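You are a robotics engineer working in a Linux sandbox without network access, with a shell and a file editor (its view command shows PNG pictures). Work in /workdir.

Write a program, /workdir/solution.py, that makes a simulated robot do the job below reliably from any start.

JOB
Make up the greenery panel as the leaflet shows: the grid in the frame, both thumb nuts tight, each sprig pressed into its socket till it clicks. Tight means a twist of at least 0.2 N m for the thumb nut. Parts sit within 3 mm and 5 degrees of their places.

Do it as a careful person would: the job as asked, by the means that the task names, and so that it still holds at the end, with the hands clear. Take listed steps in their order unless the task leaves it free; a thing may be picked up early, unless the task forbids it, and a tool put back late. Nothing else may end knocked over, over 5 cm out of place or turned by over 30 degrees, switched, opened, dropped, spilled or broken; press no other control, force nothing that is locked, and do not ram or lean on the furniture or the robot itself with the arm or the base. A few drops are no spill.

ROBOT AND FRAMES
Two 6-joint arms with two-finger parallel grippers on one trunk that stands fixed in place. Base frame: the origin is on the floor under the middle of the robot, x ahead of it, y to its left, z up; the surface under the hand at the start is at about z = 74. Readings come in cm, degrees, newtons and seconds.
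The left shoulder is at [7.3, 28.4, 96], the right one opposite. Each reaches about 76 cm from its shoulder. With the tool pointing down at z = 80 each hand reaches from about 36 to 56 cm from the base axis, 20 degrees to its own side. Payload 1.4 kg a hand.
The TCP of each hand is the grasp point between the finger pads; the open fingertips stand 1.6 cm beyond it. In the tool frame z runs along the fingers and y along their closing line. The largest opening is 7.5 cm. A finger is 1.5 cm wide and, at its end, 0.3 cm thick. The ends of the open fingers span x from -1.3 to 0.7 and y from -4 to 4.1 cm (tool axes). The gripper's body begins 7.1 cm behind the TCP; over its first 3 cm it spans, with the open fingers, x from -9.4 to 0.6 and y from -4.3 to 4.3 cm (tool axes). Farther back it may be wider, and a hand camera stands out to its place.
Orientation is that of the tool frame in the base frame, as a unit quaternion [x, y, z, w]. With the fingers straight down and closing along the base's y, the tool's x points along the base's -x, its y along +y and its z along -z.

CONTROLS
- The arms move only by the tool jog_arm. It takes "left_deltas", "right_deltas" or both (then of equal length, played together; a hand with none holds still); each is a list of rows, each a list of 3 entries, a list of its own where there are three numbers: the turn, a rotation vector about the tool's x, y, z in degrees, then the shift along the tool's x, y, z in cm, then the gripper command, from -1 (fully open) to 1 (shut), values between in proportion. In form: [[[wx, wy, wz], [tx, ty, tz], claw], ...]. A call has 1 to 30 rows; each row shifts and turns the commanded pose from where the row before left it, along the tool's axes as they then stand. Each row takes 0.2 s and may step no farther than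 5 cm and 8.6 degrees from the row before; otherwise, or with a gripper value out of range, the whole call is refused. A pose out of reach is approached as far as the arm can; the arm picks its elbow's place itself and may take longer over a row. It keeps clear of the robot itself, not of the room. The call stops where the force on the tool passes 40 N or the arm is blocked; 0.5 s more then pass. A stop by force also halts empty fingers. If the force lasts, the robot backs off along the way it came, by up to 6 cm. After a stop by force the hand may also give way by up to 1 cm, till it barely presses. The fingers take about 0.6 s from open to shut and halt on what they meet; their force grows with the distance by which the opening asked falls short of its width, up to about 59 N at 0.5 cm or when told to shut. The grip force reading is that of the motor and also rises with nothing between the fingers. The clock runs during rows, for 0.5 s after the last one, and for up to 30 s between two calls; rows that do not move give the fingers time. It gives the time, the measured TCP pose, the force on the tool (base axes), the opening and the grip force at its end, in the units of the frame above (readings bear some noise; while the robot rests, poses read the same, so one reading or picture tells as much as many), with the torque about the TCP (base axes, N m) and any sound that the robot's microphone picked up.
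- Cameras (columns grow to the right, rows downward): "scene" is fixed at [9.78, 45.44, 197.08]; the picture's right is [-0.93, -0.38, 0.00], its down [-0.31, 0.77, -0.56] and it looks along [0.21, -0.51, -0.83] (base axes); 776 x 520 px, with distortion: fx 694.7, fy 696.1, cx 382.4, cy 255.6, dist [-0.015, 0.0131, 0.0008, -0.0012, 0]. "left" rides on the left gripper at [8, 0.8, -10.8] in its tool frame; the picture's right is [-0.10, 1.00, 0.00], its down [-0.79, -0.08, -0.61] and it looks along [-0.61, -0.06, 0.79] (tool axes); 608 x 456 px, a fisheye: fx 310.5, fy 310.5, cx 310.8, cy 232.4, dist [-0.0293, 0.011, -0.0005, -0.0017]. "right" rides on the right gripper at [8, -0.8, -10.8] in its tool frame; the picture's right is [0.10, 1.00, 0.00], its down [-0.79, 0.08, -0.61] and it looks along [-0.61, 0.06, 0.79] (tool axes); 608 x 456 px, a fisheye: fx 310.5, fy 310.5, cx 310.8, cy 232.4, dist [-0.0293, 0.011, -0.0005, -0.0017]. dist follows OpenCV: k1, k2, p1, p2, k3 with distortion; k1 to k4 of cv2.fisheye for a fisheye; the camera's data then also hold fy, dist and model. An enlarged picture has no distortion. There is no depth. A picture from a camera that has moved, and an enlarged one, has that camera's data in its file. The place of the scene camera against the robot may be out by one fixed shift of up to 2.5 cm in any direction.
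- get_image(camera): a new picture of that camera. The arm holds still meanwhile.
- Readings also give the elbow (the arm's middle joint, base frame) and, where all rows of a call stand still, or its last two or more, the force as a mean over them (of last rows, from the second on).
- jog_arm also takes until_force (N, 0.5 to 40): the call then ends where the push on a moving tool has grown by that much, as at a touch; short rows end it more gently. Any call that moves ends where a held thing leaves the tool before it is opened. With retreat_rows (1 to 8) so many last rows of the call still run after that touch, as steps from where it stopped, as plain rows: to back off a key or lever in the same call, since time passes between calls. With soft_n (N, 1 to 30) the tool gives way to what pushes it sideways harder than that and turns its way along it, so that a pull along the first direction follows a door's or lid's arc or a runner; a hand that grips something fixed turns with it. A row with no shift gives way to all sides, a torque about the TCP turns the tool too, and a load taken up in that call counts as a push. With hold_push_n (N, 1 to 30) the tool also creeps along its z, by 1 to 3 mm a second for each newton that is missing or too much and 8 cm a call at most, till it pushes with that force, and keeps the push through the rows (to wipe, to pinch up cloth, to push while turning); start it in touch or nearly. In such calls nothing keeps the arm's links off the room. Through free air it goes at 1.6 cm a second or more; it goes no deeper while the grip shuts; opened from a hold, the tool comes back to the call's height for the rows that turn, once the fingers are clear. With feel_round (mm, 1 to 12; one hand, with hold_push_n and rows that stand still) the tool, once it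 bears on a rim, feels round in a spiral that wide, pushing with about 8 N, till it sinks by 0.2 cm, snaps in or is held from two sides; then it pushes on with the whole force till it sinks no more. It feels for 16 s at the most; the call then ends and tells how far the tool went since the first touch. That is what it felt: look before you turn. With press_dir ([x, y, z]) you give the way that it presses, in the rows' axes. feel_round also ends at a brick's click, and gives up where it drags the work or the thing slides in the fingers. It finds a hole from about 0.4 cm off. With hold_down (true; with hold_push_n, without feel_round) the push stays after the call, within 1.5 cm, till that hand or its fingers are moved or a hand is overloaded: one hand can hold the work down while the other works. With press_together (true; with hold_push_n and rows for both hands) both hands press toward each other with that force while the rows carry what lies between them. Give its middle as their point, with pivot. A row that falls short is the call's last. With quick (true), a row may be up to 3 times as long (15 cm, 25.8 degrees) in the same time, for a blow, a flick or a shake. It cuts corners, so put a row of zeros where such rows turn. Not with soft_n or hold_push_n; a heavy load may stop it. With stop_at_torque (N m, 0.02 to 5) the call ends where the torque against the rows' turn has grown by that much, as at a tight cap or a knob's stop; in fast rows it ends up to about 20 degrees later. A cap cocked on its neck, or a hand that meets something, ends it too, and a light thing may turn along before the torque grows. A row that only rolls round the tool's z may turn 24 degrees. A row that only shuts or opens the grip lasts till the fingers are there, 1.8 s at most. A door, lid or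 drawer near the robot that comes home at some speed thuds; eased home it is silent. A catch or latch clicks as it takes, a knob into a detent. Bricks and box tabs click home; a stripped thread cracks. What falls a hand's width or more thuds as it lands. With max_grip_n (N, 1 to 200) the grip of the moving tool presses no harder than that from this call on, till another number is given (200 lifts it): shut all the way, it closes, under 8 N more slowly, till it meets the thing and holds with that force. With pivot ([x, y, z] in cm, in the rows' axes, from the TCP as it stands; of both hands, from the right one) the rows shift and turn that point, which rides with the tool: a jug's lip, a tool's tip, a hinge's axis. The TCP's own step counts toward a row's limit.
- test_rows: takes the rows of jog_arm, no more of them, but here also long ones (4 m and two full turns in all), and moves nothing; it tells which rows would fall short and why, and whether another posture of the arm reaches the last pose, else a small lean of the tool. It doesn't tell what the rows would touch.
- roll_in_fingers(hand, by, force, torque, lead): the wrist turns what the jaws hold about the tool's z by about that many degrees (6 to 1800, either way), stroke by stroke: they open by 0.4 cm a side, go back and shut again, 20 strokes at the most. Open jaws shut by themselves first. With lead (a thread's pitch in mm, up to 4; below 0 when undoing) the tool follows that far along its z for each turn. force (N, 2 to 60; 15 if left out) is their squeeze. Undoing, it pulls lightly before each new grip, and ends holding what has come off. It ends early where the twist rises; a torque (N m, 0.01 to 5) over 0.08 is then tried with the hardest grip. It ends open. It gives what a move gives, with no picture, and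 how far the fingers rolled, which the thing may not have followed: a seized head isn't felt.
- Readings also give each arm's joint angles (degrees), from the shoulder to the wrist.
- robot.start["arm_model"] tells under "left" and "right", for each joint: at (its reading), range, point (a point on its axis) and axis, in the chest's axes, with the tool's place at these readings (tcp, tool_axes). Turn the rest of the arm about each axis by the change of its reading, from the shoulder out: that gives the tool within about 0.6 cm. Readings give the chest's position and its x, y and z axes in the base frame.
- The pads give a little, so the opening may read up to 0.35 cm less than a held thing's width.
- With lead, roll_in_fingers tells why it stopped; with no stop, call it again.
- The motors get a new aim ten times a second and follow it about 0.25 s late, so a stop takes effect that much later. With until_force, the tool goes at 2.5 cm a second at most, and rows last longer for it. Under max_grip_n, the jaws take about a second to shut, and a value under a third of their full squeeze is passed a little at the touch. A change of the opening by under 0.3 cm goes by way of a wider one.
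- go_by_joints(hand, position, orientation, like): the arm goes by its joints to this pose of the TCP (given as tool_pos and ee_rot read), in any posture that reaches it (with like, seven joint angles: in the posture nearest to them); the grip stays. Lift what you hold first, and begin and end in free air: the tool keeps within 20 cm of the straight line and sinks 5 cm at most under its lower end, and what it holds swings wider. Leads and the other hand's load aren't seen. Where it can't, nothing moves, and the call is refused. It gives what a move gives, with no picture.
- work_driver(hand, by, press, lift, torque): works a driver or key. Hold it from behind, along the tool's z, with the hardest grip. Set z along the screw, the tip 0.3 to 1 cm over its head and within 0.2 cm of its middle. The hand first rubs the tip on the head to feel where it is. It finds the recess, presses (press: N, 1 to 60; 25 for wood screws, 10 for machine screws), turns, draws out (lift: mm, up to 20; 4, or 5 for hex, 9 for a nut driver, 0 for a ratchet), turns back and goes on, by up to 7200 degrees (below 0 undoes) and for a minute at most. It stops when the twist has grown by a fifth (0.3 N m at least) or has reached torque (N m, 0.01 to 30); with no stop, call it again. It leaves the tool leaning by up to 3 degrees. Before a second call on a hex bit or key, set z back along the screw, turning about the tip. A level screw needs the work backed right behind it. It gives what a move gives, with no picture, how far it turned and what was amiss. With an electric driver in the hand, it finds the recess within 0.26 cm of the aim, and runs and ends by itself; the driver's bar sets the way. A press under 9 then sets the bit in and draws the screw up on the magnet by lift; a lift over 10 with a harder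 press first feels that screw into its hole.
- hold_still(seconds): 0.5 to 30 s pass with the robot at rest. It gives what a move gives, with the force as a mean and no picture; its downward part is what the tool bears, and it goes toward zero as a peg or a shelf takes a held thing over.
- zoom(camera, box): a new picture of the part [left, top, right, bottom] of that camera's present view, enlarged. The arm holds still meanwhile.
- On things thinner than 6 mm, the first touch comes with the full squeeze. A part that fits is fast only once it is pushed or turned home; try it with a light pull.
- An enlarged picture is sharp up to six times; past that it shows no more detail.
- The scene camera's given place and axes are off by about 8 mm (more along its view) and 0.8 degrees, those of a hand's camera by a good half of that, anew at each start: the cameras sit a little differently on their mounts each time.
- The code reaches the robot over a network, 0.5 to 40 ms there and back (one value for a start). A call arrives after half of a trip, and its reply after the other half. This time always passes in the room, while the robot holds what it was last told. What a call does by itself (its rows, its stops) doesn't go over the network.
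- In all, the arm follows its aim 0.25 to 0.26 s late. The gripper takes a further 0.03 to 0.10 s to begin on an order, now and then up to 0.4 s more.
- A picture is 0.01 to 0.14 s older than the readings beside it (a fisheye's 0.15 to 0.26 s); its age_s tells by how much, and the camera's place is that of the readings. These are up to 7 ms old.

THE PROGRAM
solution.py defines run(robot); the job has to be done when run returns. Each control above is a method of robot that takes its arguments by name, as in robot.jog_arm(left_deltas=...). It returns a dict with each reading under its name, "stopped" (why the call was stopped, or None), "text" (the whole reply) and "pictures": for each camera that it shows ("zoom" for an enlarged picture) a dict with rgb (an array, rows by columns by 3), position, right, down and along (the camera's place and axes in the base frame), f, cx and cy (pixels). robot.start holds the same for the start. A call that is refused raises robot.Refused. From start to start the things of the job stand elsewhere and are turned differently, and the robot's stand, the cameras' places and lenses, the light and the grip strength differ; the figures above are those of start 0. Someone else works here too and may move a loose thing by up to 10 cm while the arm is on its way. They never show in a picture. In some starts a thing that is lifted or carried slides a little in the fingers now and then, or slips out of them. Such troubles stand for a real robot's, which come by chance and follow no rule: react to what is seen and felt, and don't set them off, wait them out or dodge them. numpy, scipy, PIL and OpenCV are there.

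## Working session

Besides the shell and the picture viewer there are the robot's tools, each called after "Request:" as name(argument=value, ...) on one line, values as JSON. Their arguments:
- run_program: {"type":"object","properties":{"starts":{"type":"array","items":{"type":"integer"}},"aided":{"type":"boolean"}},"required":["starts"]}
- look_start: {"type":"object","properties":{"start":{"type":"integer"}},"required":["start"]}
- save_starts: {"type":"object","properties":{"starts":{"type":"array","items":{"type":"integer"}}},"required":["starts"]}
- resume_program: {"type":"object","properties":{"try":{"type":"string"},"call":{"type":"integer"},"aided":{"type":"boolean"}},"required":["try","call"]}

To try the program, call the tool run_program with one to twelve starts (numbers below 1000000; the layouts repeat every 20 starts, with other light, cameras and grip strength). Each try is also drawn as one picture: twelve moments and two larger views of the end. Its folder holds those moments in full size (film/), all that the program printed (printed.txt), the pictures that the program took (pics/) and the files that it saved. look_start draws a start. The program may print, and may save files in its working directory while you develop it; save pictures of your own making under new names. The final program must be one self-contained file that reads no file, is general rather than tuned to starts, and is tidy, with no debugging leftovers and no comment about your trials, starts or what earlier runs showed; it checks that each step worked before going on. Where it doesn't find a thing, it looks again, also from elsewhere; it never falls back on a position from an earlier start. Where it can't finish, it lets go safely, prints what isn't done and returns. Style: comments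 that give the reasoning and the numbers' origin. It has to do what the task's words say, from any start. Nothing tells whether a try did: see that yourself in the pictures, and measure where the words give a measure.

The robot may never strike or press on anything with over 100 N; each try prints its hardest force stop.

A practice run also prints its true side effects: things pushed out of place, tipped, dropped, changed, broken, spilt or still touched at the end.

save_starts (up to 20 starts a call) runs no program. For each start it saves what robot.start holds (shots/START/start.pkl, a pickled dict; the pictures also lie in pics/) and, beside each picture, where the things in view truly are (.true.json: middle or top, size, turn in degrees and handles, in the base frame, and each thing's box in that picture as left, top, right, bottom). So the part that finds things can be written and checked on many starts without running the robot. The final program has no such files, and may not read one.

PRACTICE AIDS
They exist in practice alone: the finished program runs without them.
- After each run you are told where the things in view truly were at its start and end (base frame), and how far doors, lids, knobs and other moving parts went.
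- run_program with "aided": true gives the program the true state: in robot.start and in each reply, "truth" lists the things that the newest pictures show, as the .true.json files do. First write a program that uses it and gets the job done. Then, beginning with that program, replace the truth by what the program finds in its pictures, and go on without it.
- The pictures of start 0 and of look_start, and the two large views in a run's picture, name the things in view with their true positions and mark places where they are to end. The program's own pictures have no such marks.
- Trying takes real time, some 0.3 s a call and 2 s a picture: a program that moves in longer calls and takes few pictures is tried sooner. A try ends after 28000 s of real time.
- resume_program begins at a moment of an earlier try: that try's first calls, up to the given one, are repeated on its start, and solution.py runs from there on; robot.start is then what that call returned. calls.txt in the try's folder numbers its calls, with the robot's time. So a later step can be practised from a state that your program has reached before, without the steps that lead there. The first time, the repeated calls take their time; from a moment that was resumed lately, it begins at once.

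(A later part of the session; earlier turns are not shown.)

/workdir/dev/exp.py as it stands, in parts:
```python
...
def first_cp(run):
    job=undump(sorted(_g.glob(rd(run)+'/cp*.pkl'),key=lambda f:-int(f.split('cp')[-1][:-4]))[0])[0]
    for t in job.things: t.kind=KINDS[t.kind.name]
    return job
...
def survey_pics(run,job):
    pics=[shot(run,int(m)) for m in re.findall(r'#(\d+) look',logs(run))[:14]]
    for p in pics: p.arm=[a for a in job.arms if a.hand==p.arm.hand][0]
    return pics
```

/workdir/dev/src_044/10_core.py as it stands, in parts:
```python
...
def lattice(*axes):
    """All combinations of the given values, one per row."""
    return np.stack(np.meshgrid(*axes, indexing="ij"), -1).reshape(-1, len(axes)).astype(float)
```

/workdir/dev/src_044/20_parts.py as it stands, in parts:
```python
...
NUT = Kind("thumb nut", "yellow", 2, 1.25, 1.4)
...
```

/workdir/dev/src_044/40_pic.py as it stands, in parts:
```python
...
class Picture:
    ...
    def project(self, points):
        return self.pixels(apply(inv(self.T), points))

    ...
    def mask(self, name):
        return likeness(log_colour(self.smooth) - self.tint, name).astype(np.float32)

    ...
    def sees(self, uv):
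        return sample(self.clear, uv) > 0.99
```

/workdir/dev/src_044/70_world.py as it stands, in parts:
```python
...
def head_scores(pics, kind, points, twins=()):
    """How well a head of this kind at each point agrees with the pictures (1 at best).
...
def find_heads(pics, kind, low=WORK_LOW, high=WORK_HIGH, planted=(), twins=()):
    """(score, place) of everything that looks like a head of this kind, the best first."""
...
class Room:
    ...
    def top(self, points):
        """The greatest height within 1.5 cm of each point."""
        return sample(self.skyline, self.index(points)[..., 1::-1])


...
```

```bash
cd /workdir; cat src/70_world.py src/80_cell.py
```

```text
# ---------------------------------------------------------------------------
# Finding the loose parts, and what stands in the hands' way
# ---------------------------------------------------------------------------

WORK_LOW, WORK_HIGH = (10, -85), (85, 70)      # corners of the part of the table that is searched
LIKELY, CERTAIN = 0.55, 0.75                   # values of head_scores


class Thing:
    """A nut or a sprig. centre is the middle of its head; axis points from its foot to there."""

    def __init__(self, kind, centre):
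        self.kind, self.centre, self.axis = kind, np.asarray(centre, float), UP
        self.fitted = False

    @property
    def T(self):
        return pose(swing(UP, self.axis), self.centre)

    def balls(self):
        """Middles and radii of balls that hold it: the head, and the foot unless that is under it."""
        foot = [(self.centre - (self.kind.height - 0.7) * self.axis, 0.8)] if self.axis[2] < 0.9 else []
        return [(self.centre, self.kind.radius)] + foot


def circle(count, radius):
    angles = np.arange(count) * 360 / count
    return radius * np.column_stack([cosd(angles), sind(angles)])


def head_scores(pics, kind, points, twins=()):
    """How well a head of this kind at each point agrees with the pictures (1 at best).

    A head is a disc of its colour and size with no more of that colour round it. A corner of
    something large in the same colour reaches about 0.6. twins are known things of that colour.
    """
    total, weights = np.zeros(len(points)), np.zeros(len(points))
    disc = np.vstack([circle(4, 0.35), circle(12, 0.75)]) * (kind.radius - 0.1)
    halo = circle(14, kind.radius + 0.7)
    for pic in pics:
        T = pic.T
        uv, distance = pic.project(points), norm(points - T[:3, 3])
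        steepness = (T[2, 3] - points[:, 2]) / distance
        k = np.flatnonzero(pic.sees(uv) & (steepness > 0.35))
        scale = pic.focal[0] / distance[k, None, None]
        inner, outer = (np.float32(uv[k, None] + ring * scale) for ring in (disc, halo))
        bare = pic.without(twins).clear
        own = bare * pic.mask(kind.colour)
        # A green stem or another sprig in front of the head tells nothing either way.
        known = bare * (1 - np.max([pic.mask(name) for name in ("yellow", "boxwood") if name != kind.colour], 0))
        filled = sample(own, inner).mean(1) / np.maximum(sample(known, inner).mean(1), 0.5)
        weight = sample(pic.clear, outer).mean(1) ** 4 * steepness[k] ** 2
        total[k] += weight * (np.minimum(filled, 1) - sample(own, outer).mean(1))
        weights[k] += weight
    return total / (weights + 0.02)


def find_heads(pics, kind, low=WORK_LOW, high=WORK_HIGH, planted=(), twins=()):
    """(score, place) of everything that looks like a head of this kind, the best first."""
    xs, ys = (np.arange(a, b, 0.5) for a, b in zip(low, high))
    # A nut may lie in the frame or on its rim, though that is less likely. A toppled sprig's head
    # is lower than a standing one's, and one that has fallen on planted sprigs is higher.
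    levels = np.array([0, FRAME_FLOOR, FRAME_RIM] if kind == NUT else [0, -1.3, 1.8, 3.4])
    points = lattice(xs, ys, TABLE + kind.height + levels)
    scores, possible = np.zeros(len(points)), points[:, 2] < TABLE + SPRIG_HEIGHT + 1
    for sprig in planted:
        possible |= norm(points - sprig.centre) < 5.5
    scores[possible] = head_scores(pics, kind, points[possible], twins)
    scores = scores.reshape(len(xs), len(ys), -1) - 0.04 * levels * (kind == NUT)
    peaks = np.flatnonzero((scores == ndimage.maximum_filter(scores, 11)) & (scores > 0.4))
    return sorted(zip(scores.flat[peaks], points[peaks]), key=lambda found: -found[0])


DIRECTIONS = np.concatenate([np.insert(circle(int(90 * sind(tilt)) + 1, sind(tilt)), 2, cosd(tilt), 1)
                             for tilt in range(0, 181, 4)])


def stem_scores(pics, kind, centre):
    """How well a sprig's axis in each of DIRECTIONS agrees with the pictures.

    Each picture gives up to 0.5 where it shows the stem, down to -0.5 where it shows none,
    and 0 where the stem would be hidden.
    """
    total, along = np.zeros(len(DIRECTIONS)), np.linspace(0.15, STEM_LENGTH - 0.15, 5)[:, None] - SPRIG_HEIGHT
    spine = centre + along * DIRECTIONS[:, None]
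    for pic in pics:
        eye, mask = pic.T[:3, 3] - centre, pic.mask("stem")
        across = np.cross(DIRECTIONS, eye)[:, None]
        green = [sample(mask, pic.project(spine + d * unit(across))) for d in (-0.6, -0.12, 0.12, 0.6)]
        beyond = sample(mask, pic.project(centre - (SPRIG_HEIGHT + 0.45) * DIRECTIONS[:, None]))
        own_eye = np.stack([norm(across), 0 * norm(across), DIRECTIONS[:, None] @ eye], -1)
        shown = Stem(kind).shows(along * UP, own_eye) & (pic.sees(pic.project(spine)) | (green[1] + green[2] > 1))
        end_on = unit(own_eye)[..., 2] > cosd(40)     # then the collar lies behind it, as green as itself
        apart = np.where(end_on, 0.5, 1 - (green[0] + green[3] + beyond) / 2)
        total += np.mean(shown * np.minimum((green[1] + green[2]) / 2 - 0.5, apart / 2), 1)
    return total


def fit_stem(pics, kind, centre, scores):
    """The best of the fits that start from the most likely of DIRECTIONS, 12 degrees apart."""
    fits, untried = [], scores.copy()
    for _ in range(8):
        axis = DIRECTIONS[untried.argmax()]
        untried[DIRECTIONS @ axis > cosd(12)] = -np.inf
        guess = pose(swing(UP, axis), centre)
        fits.append(fit_near(pics, Stem(kind), guess, (8, 0), 0.12, 0.12, (0.5, 0.3, 0.2, 0.12)))
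    return max(fits, key=lambda fit: fit.count * fit.support + 30 * scores[DIRECTIONS @ fit.T[:3, 2] > cosd(7)].max())


class Room:
    """A height map of all that must not be touched, apart from the nuts and sprigs.

    A place is free where some picture shows the table behind it; above 2 cm, wood counts
    as free too, as the frame and the sprig holder are no higher. Other work is taken to be
    5.5 cm high. Pale things beyond the frame are leaflets on stands that slope at 60 degrees.
    """
    ORIGIN, CELL = np.array([-10.0, -95.0, TABLE]), 0.5
    SHAPE = (220, 350, 60)

    def __init__(self, pics, things, frame):
        cells = self.ORIGIN + self.CELL * lattice(range(self.SHAPE[0]), range(self.SHAPE[1]), [0])
        cells = cells.reshape(*self.SHAPE[:2], 3)
        height, solid, unseen = np.zeros(self.SHAPE[:2]), True, False
        for level, top in ((0.7, 2.0), (2.3, 3.8), (3.8, 5.5)):
            free, seen, pale = np.zeros((3,) + self.SHAPE[:2])
            for pic in pics:
                uv = pic.project(cells + level * UP)
                sees = pic.without(things, 0.9).sees(uv)
                ground = pic.mask("table") + (level > FRAME_RIM) * pic.mask("wood")
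                free += sees * (sample(cv2.morphologyEx(ground, cv2.MORPH_CLOSE, np.ones((5, 5))), uv) > 0.7)
                pale += sees * sample(pic.mask("white"), uv)
                seen += sees
            solid &= ndimage.binary_opening((free <= 0.15 * seen) & (seen > 0), iterations=1)
            unseen |= seen == 0
            height[solid] = top
            if level < FRAME_RIM:
                table, paper = (ndimage.binary_opening(votes > 0.6 * seen, iterations=3) for votes in (free, pale))
        in_frame = apply(inv(frame), cells)
        away = frame[:3, 1] * np.sign(frame[:3, 1] @ frame[:3, 3])
        depth = (cells - frame[:3, 3]) @ away
        height[depth < np.percentile(depth[table], 0.5) + 0.7] = 0      # the floor before the table's edge
        for end in np.round(10 * frame[1::-1, :2].T).astype(int):       # a wall goes on behind a sprig
            line = cv2.line(np.zeros((21, 21), np.uint8), (10 - end).tolist(), (10 + end).tolist(), 1)
            closed = ndimage.grey_closing(height, footprint=line)
            height = np.where(unseen & (closed > FRAME_RIM), closed, height)
        beyond = (height > 0) & (depth > FRAME_OUTER[1] + 4)
        stand = ndimage.binary_fill_holes(ndimage.binary_propagation(paper & beyond, mask=beyond)).astype(np.float32)
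        slope = [sample(stand, self.index(cells - run * away)[..., 1::-1]) for run in np.arange(0, 16, self.CELL)]
        height = np.where(stand, np.cumprod(slope, 0).sum(0) * self.CELL * np.tan(np.radians(60)), height)
        height[np.all(np.abs(in_frame[..., :2]) < np.add(FRAME_OUTER, 0.2), -1)] = FRAME_RIM
        height[np.all(np.abs(in_frame[..., :2]) < FRAME_INNER, -1)] = 0
        height[np.all((cells[..., :2] > PLATE_LOW) & (cells[..., :2] < PLATE_HIGH), -1)] = PLATE_TOP - TABLE
        self.height, self.cells = height, cells
        self.elbow_room = ndimage.distance_transform_edt(ndimage.binary_closing(table, iterations=3)
                                                         & (height == 0)) * self.CELL
        filled = np.arange(self.SHAPE[2])[:, None, None] * self.CELL <= height - 0.01
        self.distances = (self.cells_to(filled) - self.cells_to(~filled) - 0.5) * self.CELL
        self.skyline = (TABLE + ndimage.maximum_filter(height, 7)).astype(np.float32)

    @staticmethod
    def cells_to(layers):
        """Each cell's distance from the nearest marked one; layer by layer it takes little memory."""
        level = np.array([np.minimum(cv2.distanceTransform(np.uint8(~layer), cv2.DIST_L2, 0), 999) ** 2
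                          for layer in layers])
        z = np.arange(len(layers), dtype=np.float32)[:, None, None]
        return np.dstack([np.sqrt((level + (z - k) ** 2).min(0)) for k in z])

    def index(self, points):
        return (points - self.ORIGIN) / self.CELL

    def distance(self, points):
        return ndimage.map_coordinates(self.distances, np.moveaxis(self.index(points), -1, 0), order=1, mode="nearest")

    def top(self, points):
        """The greatest height within 1.5 cm of each point."""
        return sample(self.skyline, self.index(points)[..., 1::-1])


def hand_points(hand, gap):
    """Points on the hand's surface in the tool frame, and the room to be left round each."""
    rows = []
    for side in (1, -1):
        corners = finger_corners(side, gap)
        for a, b, count in ((0, 8, 9), (2, 4, 7), (4, 6, 4), (2, 8, 6)):
            rows += [(*p, 0.0) for face in (0, 1) for p in np.linspace(corners[a + face], corners[b + face], count)]
    rows += [(*p, 0.8) for p in lattice(np.linspace(-11.2, 0.6, 5), np.linspace(-4.6, 4.6, 4), [-6.6, -10.2])]
    rows += [(*p, 5.0) for p in lattice([-4.4], [0], [-16, -20, -24])]                   # the wrist's motors
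    rows += [(x, -0.8 * SIDE[hand], -12.8, r) for x, r in ((3, 1.0), (6, 1.0), (9, 2.4))]   # the camera on its rod
    return np.array(rows)[:, :3], np.array(rows)[:, 3]


# ---------------------------------------------------------------------------
# The work cell: looking round, choosing grips and travelling
# ---------------------------------------------------------------------------

# Where the hands look from: azimuth, radius, height, heading and lean, for the right arm; the
# left one mirrors them. The far ones pass over the leaflets. The last is the place of rest.
LOOKOUTS = [(50, 22, 96, -20, 0), (45, 36, 104, 25, 25), (20, 36, 104, -30, 20), (0, 22, 96, 25, 0),
            (-15, 37, 104, 20, 28), (-40, 34, 104, -10, 15), (-35, 22, 96, -15, 0)]
HEADINGS = np.arange(-180.0, 180.0, 10.0)


class Cell:
    def __init__(self, robot):
        self.robot = robot
        self.arms = [Arm(robot, hand) for hand in SIDE]
        self.calibration = Calibration(self.arms)
        self.frame = self.grid = self.loose_grid = self.room = self.busy = None
        self.things, self.sockets, self.blocked, self.tours = [], [], [], 0

    @property
    def planted(self):
        return [thing for thing in self.things if thing.fitted and thing.kind != NUT]

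    def twins(self, thing):
        """The fitted things that could be mistaken for it."""
        return [other for other in self.things
                if other.fitted and other is not thing and other.kind.colour == thing.kind.colour]

    # -- Looking round ------------------------------------------------------

    def lookout(self, arm, azimuth, radius, z, heading, lean):
        return arm.station(SIDE[arm.hand] * azimuth, radius, z, SIDE[arm.hand] * heading, lean)

    def tour(self, arm):
        """A picture from each lookout. The hand is turned a little differently on each tour."""
        pics, self.tours = [], self.tours + 1
        for azimuth, radius, z, heading, lean in LOOKOUTS:
            goal = self.lookout(arm, azimuth, radius, z, heading + 20 * sind(50 * max(self.tours - 2, 0)), lean)
            arm.follow(arm.reachable(arm.sweep(arm.T, goal)), 4.5, 8.5)
            arm.pause()
            pics.append(arm.look())
        return pics

    def survey(self):
        """Look over the table, calibrate cameras and arms, and note where everything stands."""
        pics, self.calibration = [], Calibration(self.arms)
        for arm in sorted(self.arms, key=lambda arm: abs(arm.T[1, 3])):     # the one in the middle makes way
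            own = self.tour(arm)
            arm.errors.mount_at_tips = find_mount(arm.hand, own)
            pics += own
        self.grid, self.frame = (self.find_panel(pics, shape) for shape in (Grid, Frame))
        self.calibration.solve()
        self.calibration = Calibration(self.arms)      # once more, now that the cameras are known better
        for panel, pic in itertools.product((self.grid, self.frame), pics):
            self.sight(pic, panel)
        self.calibration.solve()
        self.things = [Thing(kind, place) for kind in (NUT, *PLANTING)
                       for score, place in find_heads(pics, kind)[:kind.count] if score > LIKELY]
        log_heads(pics)
        self.room, self.loose_grid = Room(pics, self.things, self.frame.T), self.grid.T

    def find_panel(self, pics, shape):
        fits = [(pic, fit_panel(pic, shape, match_from_above(pic, shape, TABLE))) for pic in pics]
        fits = [(pic, fit) for pic, fit in fits if fit]
        if not fits:
            raise Trouble(f"the {shape.__name__.lower()} is nowhere to be seen")
        panel = Panel(shape, max((fit for _, fit in fits), key=lambda fit: fit.count * fit.support).T, TABLE)
        for pic, fit in fits:
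            if norm(fit.T[:3, 3] - panel.T[:3, 3]) < 6:
                self.sight(pic, panel, fit.T @ flat_pose(0, 0, 180 * (fit.T[:3, 0] @ panel.T[:3, 0] < 0), 0))
        return panel

    def sight(self, pic, panel, guess=None):
        guess = panel.T if guess is None else guess
        fit = fit_panel(pic, panel.shape, guess, (0.8, 0.5, 0.3, 0.2)) or fit_panel(pic, panel.shape, guess)
        if fit:
            self.calibration.add(pic, panel, fit)
        return fit

    def calibrate(self, pics, panel):
        for pic in pics:
            fit = self.sight(pic, panel)
            log('study', fit and fit.support, fit and fit.x)
            if fit:
                self.calibration.solve()

    def views(self, arm, target, distance, count, leans=(-15, 0, 15, 30, 45)):
        """Pictures of a point from count sides, as different as the arm can manage."""
        arm.set_gap(FULL_GAP)
        R = hand_axes(*lattice(HEADINGS, leans).T)
        for away in distance * np.array([1, 1.25, 1.5]):     # from farther off, a far point has more sides in reach
            # The fingers hide the picture's lower half, so the point is put 18 degrees above its middle.
            poses = pose(R, target - R @ apply(arm.errors.mount(), away * np.array([0, -sind(18), cosd(18)])))
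            cost = self.cost(arm, raised(poses, -2), FULL_GAP)
            poses = poses[cost < min(cost.min() + 1, 10)]
            shown = 1.05 - self.hidden(arm, poses, target, 4)
            if shown.sum() >= 6:
                break
        novelty = 10 - norm((poses - arm.T)[:, :3, :3]).sum(1)     # the first view is the nearest
        for taken in range(count if len(poses) else 0):
            T = poses[np.argmax(novelty * shown)]
            novelty = np.minimum(norm((poses - T)[:, :3, :3]) @ [1, 0, 2], novelty if taken else np.inf)
            self.travel(arm, T)
            yield arm.look()

    def hidden(self, arm, poses, target, width=0.1):
        """For each pose, the share of a target of this width that things hide from the hand's camera."""
        line = np.linspace(poses[..., :3, :] @ arm.errors.mount()[:, 3], target, 20)[:-3]
        hidden = self.room.distance(line) < 0.3
        for thing in self.things:
            if norm((thing.centre - target)[:2]) > 1:
                hidden = np.maximum(hidden, above(thing.kind.radius + 0.8, norm(line - thing.centre), width))
        return hidden.max(0)

    def look_round(self):
        """New pictures of the whole table from both arms."""
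        pics = []
        for arm in self.arms:
            arm.set_gap(FULL_GAP)
            self.travel(arm, self.lookout(arm, *LOOKOUTS[0]))
            pics += self.tour(arm)
        return pics

    # -- Choosing poses and travelling --------------------------------------

    def clearance(self, arm, poses, gap, ignore=None):
        """The least distance between the hand and anything else, for each pose."""
        points, room = hand_points(arm.hand, gap)
        points = apply(poses, points)
        distance = np.minimum(self.room.distance(points), points[..., 2] - TABLE + 0.4)
        for centre, radius in sum((thing.balls() for thing in self.things if thing is not ignore), self.sockets):
            offset = points - centre
            offset[..., 2] = np.maximum(offset[..., 2], 0)     # the hand comes and goes from above
            distance = np.minimum(distance, norm(offset) - radius)
        return (distance - room).min(-1)

    def cost(self, arm, poses, gap, ignore=None):
        """0 for a pose that is easy to reach and well clear of all things; about 10 where it would touch."""
        margin = arm.margin(poses)
        cost, able = np.full(margin.shape, np.inf), margin > 0
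        if able.any():
            lack = np.maximum(1.0 - self.clearance(arm, poses[able], gap, ignore), 0)
            cost[able] = 10 * lack ** 2 + 30 * np.maximum(lack - 1, 0) + 4 * np.maximum(1 - margin[able] / 15, 0) ** 2
        for T in self.blocked:     # these poses have failed before
            cost += 10 * np.maximum(1 - norm(norm((poses - T) * [1, 1, 1, 0.1])), 0)
        return cost

    def travel(self, arm, goal, load=None):
        """Go to the goal, with the other arm out of the way; load holds points of what is carried."""
        if self.busy not in (None, arm):
            self.rest(self.busy)
        self.busy = arm
        for _ in range(2):         # an arm that only fell short may get there from a little farther in
            stopped = arm.follow(self.route(arm, goal, load), 4.0)["stopped"] or arm.pause()["stopped"]
            if not stopped and arm.is_at(goal):
                return
            log('SHORT', goal[:3, 3], arm.T[:3, 3], arm.q, inverse(arm.hand, goal))
            arm.shy()
            if stopped:
                break
        self.blocked.append(goal)
        raise Trouble(f"the {arm.hand} hand did not get to its place")

    def route(self, arm, goal, load):
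        """Poses that lead up, 1.5 cm or more over all that stands on the way, and down to the goal."""
        start = arm.T
        path = np.concatenate([[start], arm.sweep(start, goal), [goal]])
        points, room = hand_points(arm.hand, arm.gap)
        for spread in (5, 1, 1, 1, 1):     # keeping within reach moves the hand over other things
            at = apply(path, points)
            lift = (np.maximum(self.skyline(at, room) - at[..., 2], -0.5 - self.room.distance(at)) + room).max(1)
            if load is not None:
                at = apply(path, load)
                lift = np.maximum(lift, (self.skyline(at, 0.5) - at[..., 2]).max(1))
            path[:, 2, 3] = np.maximum(path[:, 2, 3], ndimage.maximum_filter1d(path[:, 2, 3] + lift + 1.5, spread))
            path = arm.reachable(path)
        rise, fall = np.minimum((path[[0, -1]] - [start, goal])[:, 2, 3], 3)
        log_path(self, arm, path)
        return [raised(start, rise), *path, *(raised(goal, share * fall) for share in (1, 0.5, 0.2, 0))]

    def skyline(self, points, room):
        """The height of whatever stands near each point."""
        tops = self.room.top(points)
        for thing in self.things:
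            for centre, radius in thing.balls():
                tops = np.maximum(tops, (norm(points[..., :2] - centre[:2]) < radius + room + 2) * (centre[2] + radius))
        return np.maximum(tops, TABLE + STUD_TOP)

    def rest(self, arm):
        self.travel(arm, self.lookout(arm, *LOOKOUTS[-1]))
        self.busy = None
```

```bash
cd /workdir; cat dev/exp.py; cat dev/hooks.py; cat dev/t27.py; ls runs/044_start123 runs/044_start123/p | head -60
```

```text
from util import *
def survey(robot):
    arms={h:Arm(robot,h) for h in SIDE}; pics={h:[] for h in SIDE}
    for h,a in arms.items():
        s=SIDE[h]
        st=[(50,22,96,-20,0),(45,36,104,25,25),(20,36,104,-30,20),(0,22,96,25,0),(-15,37,104,20,28),(-40,34,104,-10,15),(-35,22,96,-15,0)]
        for az,r,z,hd,ln in st:
            a.follow(a.sweep(a.T,a.station(s*az,r,z,s*hd,ln)),4.5,8.5); a.jog([(ZERO,ZERO)]); pics[h].append(a.look())
    return arms,pics
def strip(o):
    if isinstance(o,Picture):
        for k in ('smooth','colours','clear'): o.__dict__.pop(k,None)
        o.masks={}
class P(pickle.Pickler):
    def persistent_id(s,o):
        strip(o)
        return 'robot' if o is s.robot and o is not None else None
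def save(o,f,robot=None):
    with open(f,'wb') as fh: p=P(fh); p.robot=robot; p.dump(o)
def restore(f,robot=None):
    u=pickle.Unpickler(open(f,'rb')); u.persistent_load=lambda i:robot; return u.load()
def say(arm,tag=''):
    r=arm.reply; h=arm.hand
    extra=[l for l in r['text'].split('\n') if not l.startswith(('left_','right_','chest','time_s'))]
    print(tag,'t',r['time_s'],'p',arm.T[:3,3],'F',r.get(h+'_mean force',r[h+'_wrist_force']),'M',r[h+'_moment'],'gap',arm.gap,r[h+'_grasp_force'],'|',' '.join(extra)[:420])
def d6(T): return np.r_[rotvec(T[:3,:3]),T[:3,3]]
def job1(robot):
    J=restore('/workdir/runs/007_start1/job.pkl',robot); J2,D=restore('/workdir/runs/009_start1/d.pkl')
    for a in J.arms: a.errors.values=np.r_[a.errors.values,0,0,0]
    arm=J.arms[1]; J.grid=Panel(Grid,J.frame.T,74.9)
    for e in D['panel']: e[0].arm=arm; J.sight(e[0],J.grid)
    J.calibration.solve()
    K={k.name:k for k in (NUT,*PLANTING)}
    for t in J.things: t.kind=K[t.kind.name]
    return J,arm
import glob as _g
def rd(run): return _g.glob(f'/workdir/runs/{run[0]:03d}_start{run[1]}')[0]
def shot(run,n):
    q,a,H,held,things,grid,frame=undump(f'{rd(run)}/p/{n}.pkl'); q.rgb=cv2.imdecode(q.rgb,1)[:,:,::-1].copy()
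    q.args,q.H,q.held,q.things,q.grid,q.frame,q.n=a,H,held,things,grid,frame,n; return q
def lab(p,im=None):
    im=show(p) if im is None else im; cv2.putText(im,str(p.n),(6,26),0,.9,(0,255,255),2); return im
def over(im,p,shape,T,col=(0,0,255),r=1.5): return dots(im,p.project(apply(T,shape.outline(apply(inv(T),p.T[:3,3]))[:,0])),col,r)
import re
def logs(run): return open(rd(run)+'/log.txt').read()
KINDS={k.name:k for k in (NUT,*PLANTING)}
def vec(s): return np.array(s.split(),float)
def locs(run):
    """(kind, centre, axis, zoom numbers) for each 'located' line"""
    out=[];z=[]
    for l in logs(run).splitlines():
        m=re.match(r'  #(\d+) zoom',l)
        if m: z.append(int(m[1])); continue
        m=re.match(r'located (\w+ \w+) \[(.*?)\] \[(.*?)\]',l)
        if m: out.append((KINDS[m[1]],vec(m[2]),unit(vec(m[3])),z))
        if not l.startswith(('  #','stem','PATH')): z=[]
    return out
def first_cp(run):
    job=undump(sorted(_g.glob(rd(run)+'/cp*.pkl'),key=lambda f:-int(f.split('cp')[-1][:-4]))[0])[0]
    for t in job.things: t.kind=KINDS[t.kind.name]
    return job
def all_runs(lo,hi=999): return [(int(d.split('/')[-1][:3]),int(d.split('start')[1])) for d in sorted(_g.glob('/workdir/runs/*_start*')) if lo<=int(d.split('/')[-1][:3])<=hi and _g.glob(d+'/p/3.pkl')]
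def survey_pics(run,job):
    pics=[shot(run,int(m)) for m in re.findall(r'#(\d+) look',logs(run))[:14]]
    for p in pics: p.arm=[a for a in job.arms if a.hand==p.arm.hand][0]
    return pics


# ---- development hooks (never part of the final file)
import pickle as _pickle
np.set_printoptions(precision=2, suppress=True, linewidth=190)
def log(*a):
    with open('log.txt', 'a') as f: print(*[round(float(x), 2) if isinstance(x, (float, np.floating)) else x for x in a], file=f)
class _P(_pickle.Pickler):
    def persistent_id(s, o):
        if isinstance(o, Picture):
            for k in ('smooth', 'colours', 'clear'): o.__dict__.pop(k, None)
            o.masks = {}
        if isinstance(o, type) and globals().get(o.__name__) is o and o.__module__ == __name__: return 'class ' + o.__name__
        if isinstance(o, Room) and not s.room: return 'room'
        return 'robot' if o is s.robot and o is not None else None
def dump(o, f, robot=None, room=False):
    with open(f, 'wb') as fh: p = _P(fh); p.robot = robot; p.room = room; p.dump(o)
def undump(f, robot=None):
    import os
    u = _pickle.Unpickler(open(f, 'rb'))
    u.persistent_load = lambda i: robot if i == 'robot' else undump(os.path.dirname(f) + '/room.pkl') if i == 'room' else globals()[i[6:]]
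    return u.load()
_count = [0]; _last = [0]; STEP_CALLS = 260
class Abort(BaseException): pass
class Counting:
    def __init__(s, r): s._r = r; s.start = r.start; s.Refused = r.Refused
    def __getattr__(s, n):
        f = getattr(s._r, n)
        def g(**k):
            _count[0] += 1
            if _count[0] - _last[0] > STEP_CALLS: log('ABORT'); raise Abort
            r = f(**k)
            if n == 'jog_arm':
                h = 'left' if 'left_deltas' in k else 'right'; rows = k[h + '_deltas']
                with open('trace.txt', 'a') as t: print(_count[0], r['time_s'], h[0], len(rows), np.sum([x[0] for x in rows], 0), np.sum([x[1] for x in rows], 0), '->', r[h + '_tool_pos'], r[h + '_wrist_force'], r[h + '_moment'], r[h + '_finger_gap'], bool(r['stopped']), 'snap' in r['text'], file=t)
            if r.get('stopped') and 'as was asked' not in r['stopped'] and 'amount asked' not in r['stopped'] and 'bears again' not in r['stopped']: log('  STOP', _count[0], r['stopped'][:150])
            for l in r['text'].splitlines():
                if l.startswith('heard') and 'snap' not in l or 'out of reach' in l: log('  NOTE', _count[0], l[:220])
            return r
        return g
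def checkpoint(job, left):
    import os
    if not os.path.exists('room.pkl'): dump(job.room, 'room.pkl', room=True)
    _last[0] = _count[0]
    dump((job, left, _count[0]), f'cp{left}.pkl', job.robot); log('checkpoint', left, 'call', _count[0])
def _wrap(name):
    f = getattr(Arm, name)
    def g(arm, *a):
        import os, copy
        p = f(arm, *a); os.makedirs('p', exist_ok=True)
        q = copy.copy(p); q.rgb = cv2.imencode('.jpg', p.rgb[:, :, ::-1], [1, 97, cv2.IMWRITE_JPEG_SAMPLING_FACTOR, cv2.IMWRITE_JPEG_SAMPLING_FACTOR_444])[1]; q.arm = copy.copy(arm); q.arm.lens = q.arm.reply = None
        J = _job[0]
        dump((q, a, J.in_hand, J.held, J.things, J.grid, J.frame), f'p/{_count[0]}.pkl', arm.robot); log(f'  #{_count[0]}', name)
        return p
    setattr(Arm, name, g)
_job = [None]
_wrap('look'); _wrap('zoom')
RESUME = None
def run(robot):
    robot = Counting(robot)
    if RESUME:
        job, left, _count[0] = undump(RESUME, robot)
        for arm in job.arms: arm.read(robot.start)
        every = Job.steps
        Job.steps = lambda s: list(every(s))[-left:][:LIMIT]
    else:
        job = Job(robot); every = Job.steps
        Job.steps = lambda s: [x for x in every(s) if not any(k in x[0] for k in SKIP)]
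    _job[0] = job
    _last[0] = _count[0]
    try: job.do()
    except Abort: print('aborted')
    except Exception:
        import traceback; log(traceback.format_exc()); raise
LIMIT = None; SKIP = ()
def log_path(job, arm, path):
    c = job.clearance(arm, path, arm.gap).min()
    if c < 0.8: log('PATHCLEAR', _count[0], c)
def log_heads(pics):
    for kind in (NUT, *PLANTING): log('heads', kind.name, np.array([s for s, _ in find_heads(pics, kind)[:kind.count + 2]]))
def only(table):
    import os
    s = int(os.getcwd().split('start')[-1]) % 20
    def plant_at(job, kind, xy):
        if not hasattr(job, 'picked'): job.picked = {}
        t = job.picked.setdefault(xy, min((t for t in job.things if t.kind == kind and not t.fitted), key=lambda t: norm(t.centre[:2] - xy)))
        old = Job.plan
        Job.plan = lambda j, thing, *a: old(j, thing, *a) if thing is t or thing.kind != kind else Plan(np.inf, None, thing, None)
        try: job.plant(kind)
        finally: Job.plan = old
    def steps(job):
        yield "finding the parts", job.survey
        yield "the grid in the frame", job.seat_grid
        for kind, *xy in table[s]: yield kind.name, partial(plant_at, job, kind, tuple(xy))
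    Job.steps = steps
FALLEN = {0: [(YELLOW, 28, -68), (PURPLE, 41, -46)], 3: [(PURPLE, 38, -47)], 7: [(YELLOW, 71, -33)], 8: [(WHITE, 33, -31)], 10: [(YELLOW, 51, -26)],
          11: [(BOXWOOD, 39, -46)], 14: [(PURPLE, 52, -27), (YELLOW, 74, -34)], 16: [(WHITE, 36, -19)], 19: [(YELLOW, 40, -2), (WHITE, 74, 13), (BOXWOOD, 73, -2)], 9: [(YELLOW, 25, -28)]}
def drops(table):
    """table: start -> {step name: fraction of the first carry at which the thing is let fall}"""
    import os
    todo = dict(table[int(os.getcwd().split('start')[-1])]); now = [None]
    attempt, travel, every = Job.attempt, Cell.travel, Job.steps
    names = list(todo)
    def my_attempt(job, name, *a): now[0] = name; return attempt(job, name, *a)
    def my_travel(job, arm, goal, load=None):
        if load is None or todo.get(now[0]) is None: return travel(job, arm, goal, load)
        f = todo.pop(now[0]); path = job.route(arm, goal, load)
        arm.follow(path[:max(1, round(f * len(path)))], 4.0)
        log('DROP', arm.T[:3, 3]); arm.set_gap(min(arm.gap + 2.5, 7.5)); arm.pause(3); arm.shut(40)
        raise Trouble('dropped on purpose')
    Job.attempt, Cell.travel = my_attempt, my_travel
    Job.steps = lambda job: [x for i, x in enumerate(every(job)) if i < 2 or x[0] in names]
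G_, N1, N2, W1 = 'the grid in the frame', 'thumb nut 1', 'thumb nut 2', 'white sprig 1'
Y1, Y2, Y3, Y4 = (f'yellow sprig {i}' for i in (1, 2, 3, 4))
import os as _os
START = int(_os.getcwd().split('start')[-1]) if 'start' in _os.getcwd() else -1
def tilts(angles):
    """each sprig is stood on its socket with the next of these tilts"""
    upright, plant, now = Handler.upright, Job.plant, {}
    def my_plant(job, kind, n): now['a'] = now.setdefault((kind, n), angles[len(now) % len(angles)]); log('TILT', now['a']); return plant(job, kind, n)
    def my_upright(job, R, foot):
        T = upright(job, R, foot); foot = np.asarray(foot, float)
        return T if job.held.kind == NUT else pose(rot(T[:3, 1] * now['a']), foot) @ shift(-foot) @ T
    Handler.upright, Job.plant = my_upright, my_plant
P1, P2 = 'purple sprig 1', 'purple sprig 2'
B1, B2, B3, B4 = (f'boxwood sprig {i}' for i in (1, 2, 3, 4))
def panel_drops(names):
    """the sprigs of these steps are let fall over a random point of the planted panel"""
    todo, now, rng = set(names), [None], np.random.default_rng(START)
    attempt, travel = Job.attempt, Cell.travel
    def my_attempt(job, name, *a): now[0] = name; return attempt(job, name, *a)
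    def my_travel(job, arm, goal, load=None):
        if load is None or now[0] not in todo or norm(goal[:2, 3] - job.grid.T[:2, 3]) > 13: return travel(job, arm, goal, load)
        todo.remove(now[0]); p = apply(job.grid.T, [*rng.uniform([-9, -5], [9, 5]), 11.5])
        arm.follow(job.route(arm, arm.reachable(pose(goal[:3, :3], p)[None])[0], load), 4.0)
        log('DROP', apply(inv(job.grid.T), arm.T[:3, 3])); arm.set_gap(min(arm.gap + 2.5, 7.5)); arm.pause(3); arm.shut(40)
        raise Trouble('dropped on purpose')
    Job.attempt, Cell.travel = my_attempt, my_travel
def pulls(table):
    """after these steps' click the sprig is levered / pulled till it pops"""
    todo, now = dict(table), [None]
    attempt, press = Job.attempt, Job.press
    def my_attempt(job, name, *a): now[0] = name; return attempt(job, name, *a)
    def my_press(job, arm, socket):
        ok = press(job, arm, socket)
        if ok and now[0] in todo:
            how = todo.pop(now[0]); T = arm.T
            for i in range(1, 9):
                arm.move(pose(rot(T[:3, 0] * [1, 1, 0] * 3 * i), socket + 0.05 * i * UP) @ shift(-socket) @ T)
                if arm.pops: break
            log('PULLED', i, arm.value('wrist_force'), arm.value('moment'), len(arm.pops))
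            arm.move(raised(T, 0.4))
            if how and arm.pops: arm.move(raised(T, 1.8)); arm.move_by([how, how, 0])
        return ok
    Job.attempt, Job.press = my_attempt, my_press
from exp import *
# replay recognise + measure on saved pictures of hard yellow cases
def job_at(p):
    J=Job.__new__(Job); J.things=p.things; J.grid=p.grid; J.frame=p.frame
    for t in J.things: t.kind=KINDS[t.kind.name]
    return J
for run in [(42,110),(42,107),(42,108),(42,103),(42,105),(42,106)]:
    L=logs(run); L=L[L.index('== yellow sprig 4'):]; L=L[L.index('DROP'):].split('== purple')[0]
    print(run)
    for m in re.finditer(r'#(\d+) look\n  #(\d+) zoom\n(?:PATH.*\n)?  #(\d+) look\n  #(\d+) zoom\n(.*)',L):
        a,za,b,zb=[shot(run,int(m[i])) for i in (1,2,3,4)]
        J=job_at(a); t=[t for t in J.things if t.kind==YELLOW and not t.fitted][0]
        low,high=t.centre[:2]-13,t.centre[:2]+13
        f=find_heads([a,b],YELLOW,low,high,J.planted,J.twins(t))
        s=f'{m[1]} exp {t.centre} '+' '.join(f'{s:.2f}{p}' for s,p in f[:2])
        e=t.centre
        if J.recognise([a,b],t,13) and norm((t.centre-e)[:2])<2.2:
            fit=J.measure_sprig(t,[za,zb],t.centre); s+=f' => {fit.T[:3,3]} {fit.T[:3,2]} {fit.support:.2f}'
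        print('  ',s,'| was',m[5][:24])
runs/044_start123:
calls.txt
cp13.pkl
cp14.pkl
cp15.pkl
film
film.png
log.txt
p
pics
printed.txt
room.pkl
solution.py
trace.txt

runs/044_start123/p:
100.pkl
103.pkl
106.pkl
110.pkl
113.pkl
116.pkl
117.pkl
12.pkl
120.pkl
121.pkl
125.pkl
127.pkl
131.pkl
134.pkl
135.pkl
146.pkl
147.pkl
15.pkl
18.pkl
21.pkl
228.pkl
231.pkl
234.pkl
237.pkl
24.pkl
240.pkl
243.pkl
246.pkl
254.pkl
257.pkl
260.pkl
263.pkl
266.pkl
269.pkl
27.pkl
272.pkl
279.pkl
282.pkl
285.pkl
288.pkl
291.pkl
294.pkl
297.pkl
3.pkl
```

```bash
cd /workdir/dev; cat > t30.py <<'E'
from exp import *
run=(44,123)
job=first_cp(run); pics=survey_pics(run,job)
print([(t.kind.name,t.centre) for t in job.things if t.kind==NUT])
for s,p in find_heads(pics,NUT)[:6]: print(s,p,job.room.top(p))
ims=[]
c=np.array([39.6,-9.7,75.3])
for p in pics:
    uv=p.project(c)
    if p.sees(uv):
        pts=c+lattice(np.arange(-2,2.1,.5),np.arange(-2,2.1,.5),[0])
        sc=head_scores([p],NUT,pts)
        print(p.n,uv,sc.max(),pts[sc.argmax()])
        u,v=uv.astype(int); im=p.rgb[max(v-30,0):v+30,max(u-30,0):u+30,::-1]; m=p.mask(NUT.colour)[max(v-30,0):v+30,max(u-30,0):u+30]
        ims.append(cv2.resize(im,(240,240))); ims.append(cv2.resize(np.dstack([np.uint8(m*255)]*3),(240,240)))
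while len(ims)%6: ims.append(ims[0]*0)
cv2.imwrite('/workdir/view/a.png',np.vstack([np.hstack(ims[i:i+6]) for i in range(0,len(ims),6)]))
E
python3 t30.py; cat ../src/40_pic.py
```

```text
[('thumb nut', array([ 28.5, -34. ,  75.4]))]
0.8127769960544371 [ 28.5 -34.   75.4] 74.0
0.5095995643633456 [ 39.5 -10.   75.4] 74.0
0.4931241730930948 [ 71.5 -58.   75.4] 74.0
0.4646274720550857 [ 62.5 -66.5  76.3] 74.0
0.4504142582168453 [ 41.5 -58.5  75.4] 76.0
3 [278.66 297.02] 0.0 [ 37.6 -11.7  75.3]
6 [353.77  97.79] 0.0 [ 37.6 -11.7  75.3]
9 [119.07  45.46] 0.0 [ 37.6 -11.7  75.3]
15 [37.51 95.47] 0.0 [ 37.6 -11.7  75.3]
24 [257.47 256.71] 0.9664613531683172 [ 39.6 -10.2  75.3]
27 [234.13   4.58] 0.5227987822357812 [ 40.1 -10.2  75.3]
30 [394.74  29.38] 0.977834670951905 [ 39.6 -10.2  75.3]
36 [531.63  59.79] 0.8849708776383771 [ 39.6 -10.2  75.3]
42 [570.84  60.06] 0.9505944918859885 [ 39.6 -10.2  75.3]
# ---------------------------------------------------------------------------
# Pictures and colours
# ---------------------------------------------------------------------------

def log_colour(rgb):
    """log(R/G), log(B/G) and log brightness; shade changes only the last of them."""
    logs = np.log(rgb + 4.0)       # the 4 calms the grain of nearly black pixels
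    return np.stack([logs[..., 0] - logs[..., 1], logs[..., 2] - logs[..., 1], logs[..., 1]], -1)


def table_colour(rgb):
    """The table is the bluest large thing in view; its colour takes out a camera's cast."""
    colours = log_colour(cv2.GaussianBlur(rgb.astype(np.float32), (0, 0), 1.0)).reshape(-1, 3)
    colours = colours[(colours[:, 2] > 3.6) & (np.abs(colours[:, 1]) < 0.3)]
    blueness = colours[:, 1] - colours[:, 0]
    return np.median(colours[blueness > np.percentile(blueness, 97) - 0.12], 0)


def above(value, limit, width):
    """A soft 'value > limit', from 0 to 1."""
    return np.clip(0.5 + (value - limit) / width, 0.0, 1.0)


def likeness(colours, name):
    """How much colours, taken relative to the table's, look like the named material (0 to 1).

    Typical (red, blue) values: hand and grid (0.16, -0.15), white flower and paper
    (0.16, -0.26), wood (0.38, -0.54), yellow grass and brass (0.35, -1.3), boxwood
    (-0.25, -0.9), purple (0.45, 0.5). The limits lie halfway between neighbours.
    """
    red, blue, light = np.moveaxis(colours, -1, 0)
    if name == "table":
        return above(blue - red, -0.17, 0.1) * above(0.2, np.hypot(red, blue), 0.06)
    if name == "hand":
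        return above(0.14, np.hypot(red - 0.16, blue + 0.15), 0.1) * above(-0.1, light, 0.3)
    if name == "wood":
        return above(red, 0.26, 0.1) * above(-0.27, blue, 0.1) * above(blue, -0.85, 0.15)
    if name == "yellow":
        return above(-0.82, blue, 0.2) * above(red, 0.15, 0.1) * above(0.65, red, 0.1)
    if name == "boxwood":
        return above(-0.25, blue, 0.15) * above(0.29, np.abs(red + 0.26), 0.1)
    if name == "stem":             # light thrown back by wood moves it from (-0.2, -0.4) to (0.1, -1.0)
        return above(-0.19, red + 0.45 * blue, 0.1) * above(0.2, red, 0.1)
    if name == "purple":
        return above(red + blue, 0.33, 0.2) * above(blue, -0.05, 0.1)
    if name == "white":
        return above(0.11, np.abs(red - 0.16), 0.06) * above(0.17, np.abs(blue + 0.31), 0.06)
    raise ValueError(name)


def sample(image, uv):
    """The image's values at pixel positions (... x 2), interpolated."""
    flat = np.clip(uv, -1e4, 1e4, dtype=np.float32).reshape(-1, 2)
    count = len(flat)
    flat = np.pad(flat, ((0, 1000 - count % 1000), (0, 0))).reshape(-1, 1000, 2)
    values = cv2.remap(image, flat, None, cv2.INTER_LINEAR, borderMode=cv2.BORDER_REPLICATE)
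    return values.reshape((-1,) + image.shape[2:])[:count].reshape(uv.shape[:-1] + image.shape[2:])


def finger_corners(side, gap):
    """Corners of one finger's plate in the tool frame: straight toward the camera, slanted behind."""
    outline = [(0.7, 1.6, 0.3), (-0.45, 1.6, 0.3), (-4.3, -3.0, 1.0), (-7.0, -6.5, 1.6), (0.7, -6.5, 2.3)]
    return np.array([(x, side * (gap / 2 + y), z) for x, z, thick in outline for y in (0, thick)])


HAND_BODY = lattice([-11.5, 0.9], [-5.0, 5.0], [-6.3, -10.5])


class Picture:
    """A picture with its lens; T is the camera's pose as well as it is known."""

    def __init__(self, data, tint, arm=None):
        self.rgb, self.tint, self.arm = data["rgb"], tint, arm
        self.size = np.array(self.rgb.shape[1::-1])
        self.focal = np.array([data["f"], data.get("fy", data["f"])])
        self.centre = np.array([data["cx"], data["cy"]]) - 0.5    # given from the pixels' corners
        self.model, self.dist = data.get("model"), data.get("dist")
        axes = np.column_stack([data["right"], data["down"], data["along"]])
        self.stand = pose(Rotation.from_matrix(axes).as_matrix(), data["position"])
        if arm:
            self.q, self.gap = arm.q, arm.gap

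    @property
    def T(self):
        return self.arm.errors.tool(self.q) @ self.arm.errors.mount() if self.arm else self.stand

    def pixels(self, P):
        """Pixel positions of points given in the camera's axes."""
        k = self.dist
        if self.model == "fisheye":
            r = np.hypot(P[..., 0], P[..., 1]) + 1e-9
            theta = np.arctan2(r, P[..., 2])
            xy = P[..., :2] * (theta * self.fisheye_gain(theta) / r)[..., None]
        else:
            xy = P[..., :2] / np.maximum(P[..., 2:], 1e-2)
            if self.model:
                x, y = xy[..., 0], xy[..., 1]
                r2 = np.minimum(x * x + y * y, 1.0)
                gain = 1 + r2 * (k[0] + r2 * (k[1] + r2 * k[4]))
                xy = np.stack([x * gain + 2 * k[2] * x * y + k[3] * (r2 + 2 * x * x),
                               y * gain + k[2] * (r2 + 2 * y * y) + 2 * k[3] * x * y], -1)
        return xy * self.focal + self.centre

    def fisheye_gain(self, theta):
        k, t2 = self.dist, np.minimum(theta, 1.4) ** 2
        return 1 + t2 * (k[0] + t2 * (k[1] + t2 * (k[2] + t2 * k[3])))

    def rays(self, uv):
        """Unit lines of sight, in the camera's axes, through pixel positions."""
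        xy = (np.asarray(uv, float) - self.centre) / self.focal
        if self.model == "fisheye":
            r = theta = norm(xy)[..., None] + 1e-9
            for _ in range(5):
                theta = r / self.fisheye_gain(theta)
            return np.concatenate([xy / r * np.sin(theta), np.cos(theta)], -1)
        ray = np.concatenate([xy, np.ones_like(xy[..., :1])], -1)
        for _ in range(3 if self.model else 0):
            ray[..., :2] += xy - (self.pixels(ray) - self.centre) / self.focal
        return unit(ray)

    def project(self, points):
        return self.pixels(apply(inv(self.T), points))

    def on_plane(self, uv, z):
        T = self.T
        ray = self.rays(uv) @ T[:3, :3].T
        return T[:3, 3] + ray * ((z - T[2, 3]) / ray[..., 2:])

    @cached_property
    def smooth(self):
        return cv2.GaussianBlur(self.rgb.astype(np.float32), (0, 0), 0.8 if self.model else 1.3)

    def mask(self, name):
        return likeness(log_colour(self.smooth) - self.tint, name).astype(np.float32)

    @cached_property
    def clear(self):
        """1 where the picture shows the room, 0 at its border and on the camera's own hand."""
        clear = np.zeros(self.size[::-1], np.uint8)
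        clear[2:-2, 2:-2] = 1
        if self.model == "fisheye":      # its corners are black
            clear &= cv2.circle(np.zeros_like(clear), tuple(self.centre.astype(int).tolist()), 332, 1, -1)
        if self.arm:
            to_camera = inv(self.arm.errors.mount())
            for corners in (finger_corners(1, self.gap), finger_corners(-1, self.gap), HAND_BODY):
                for triangle in itertools.combinations(apply(to_camera, corners), 3):
                    rim = np.linspace(triangle, np.roll(triangle, -1, 0), 4, False, axis=1).reshape(-1, 3)
                    cv2.fillPoly(clear, [np.clip(self.pixels(rim), -3e4, 3e4).astype(np.int32)], 0)
        return clear.astype(np.float32)

    def without(self, things, margin=0.2):
        """The same picture, with the things' heads counted as out of view."""
        pic = copy(self)
        pic.clear = self.clear.copy()
        for thing in things:
            radius = (thing.kind.radius + margin) * self.focal[0] / norm(thing.centre - self.T[:3, 3])
            centre = np.clip(self.project(thing.centre), -1e4, 1e4)
            cv2.circle(pic.clear, centre.astype(int).tolist(), int(radius) + 2, 0, -1)
        return pic

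    def sees(self, uv):
        return sample(self.clear, uv) > 0.99
```

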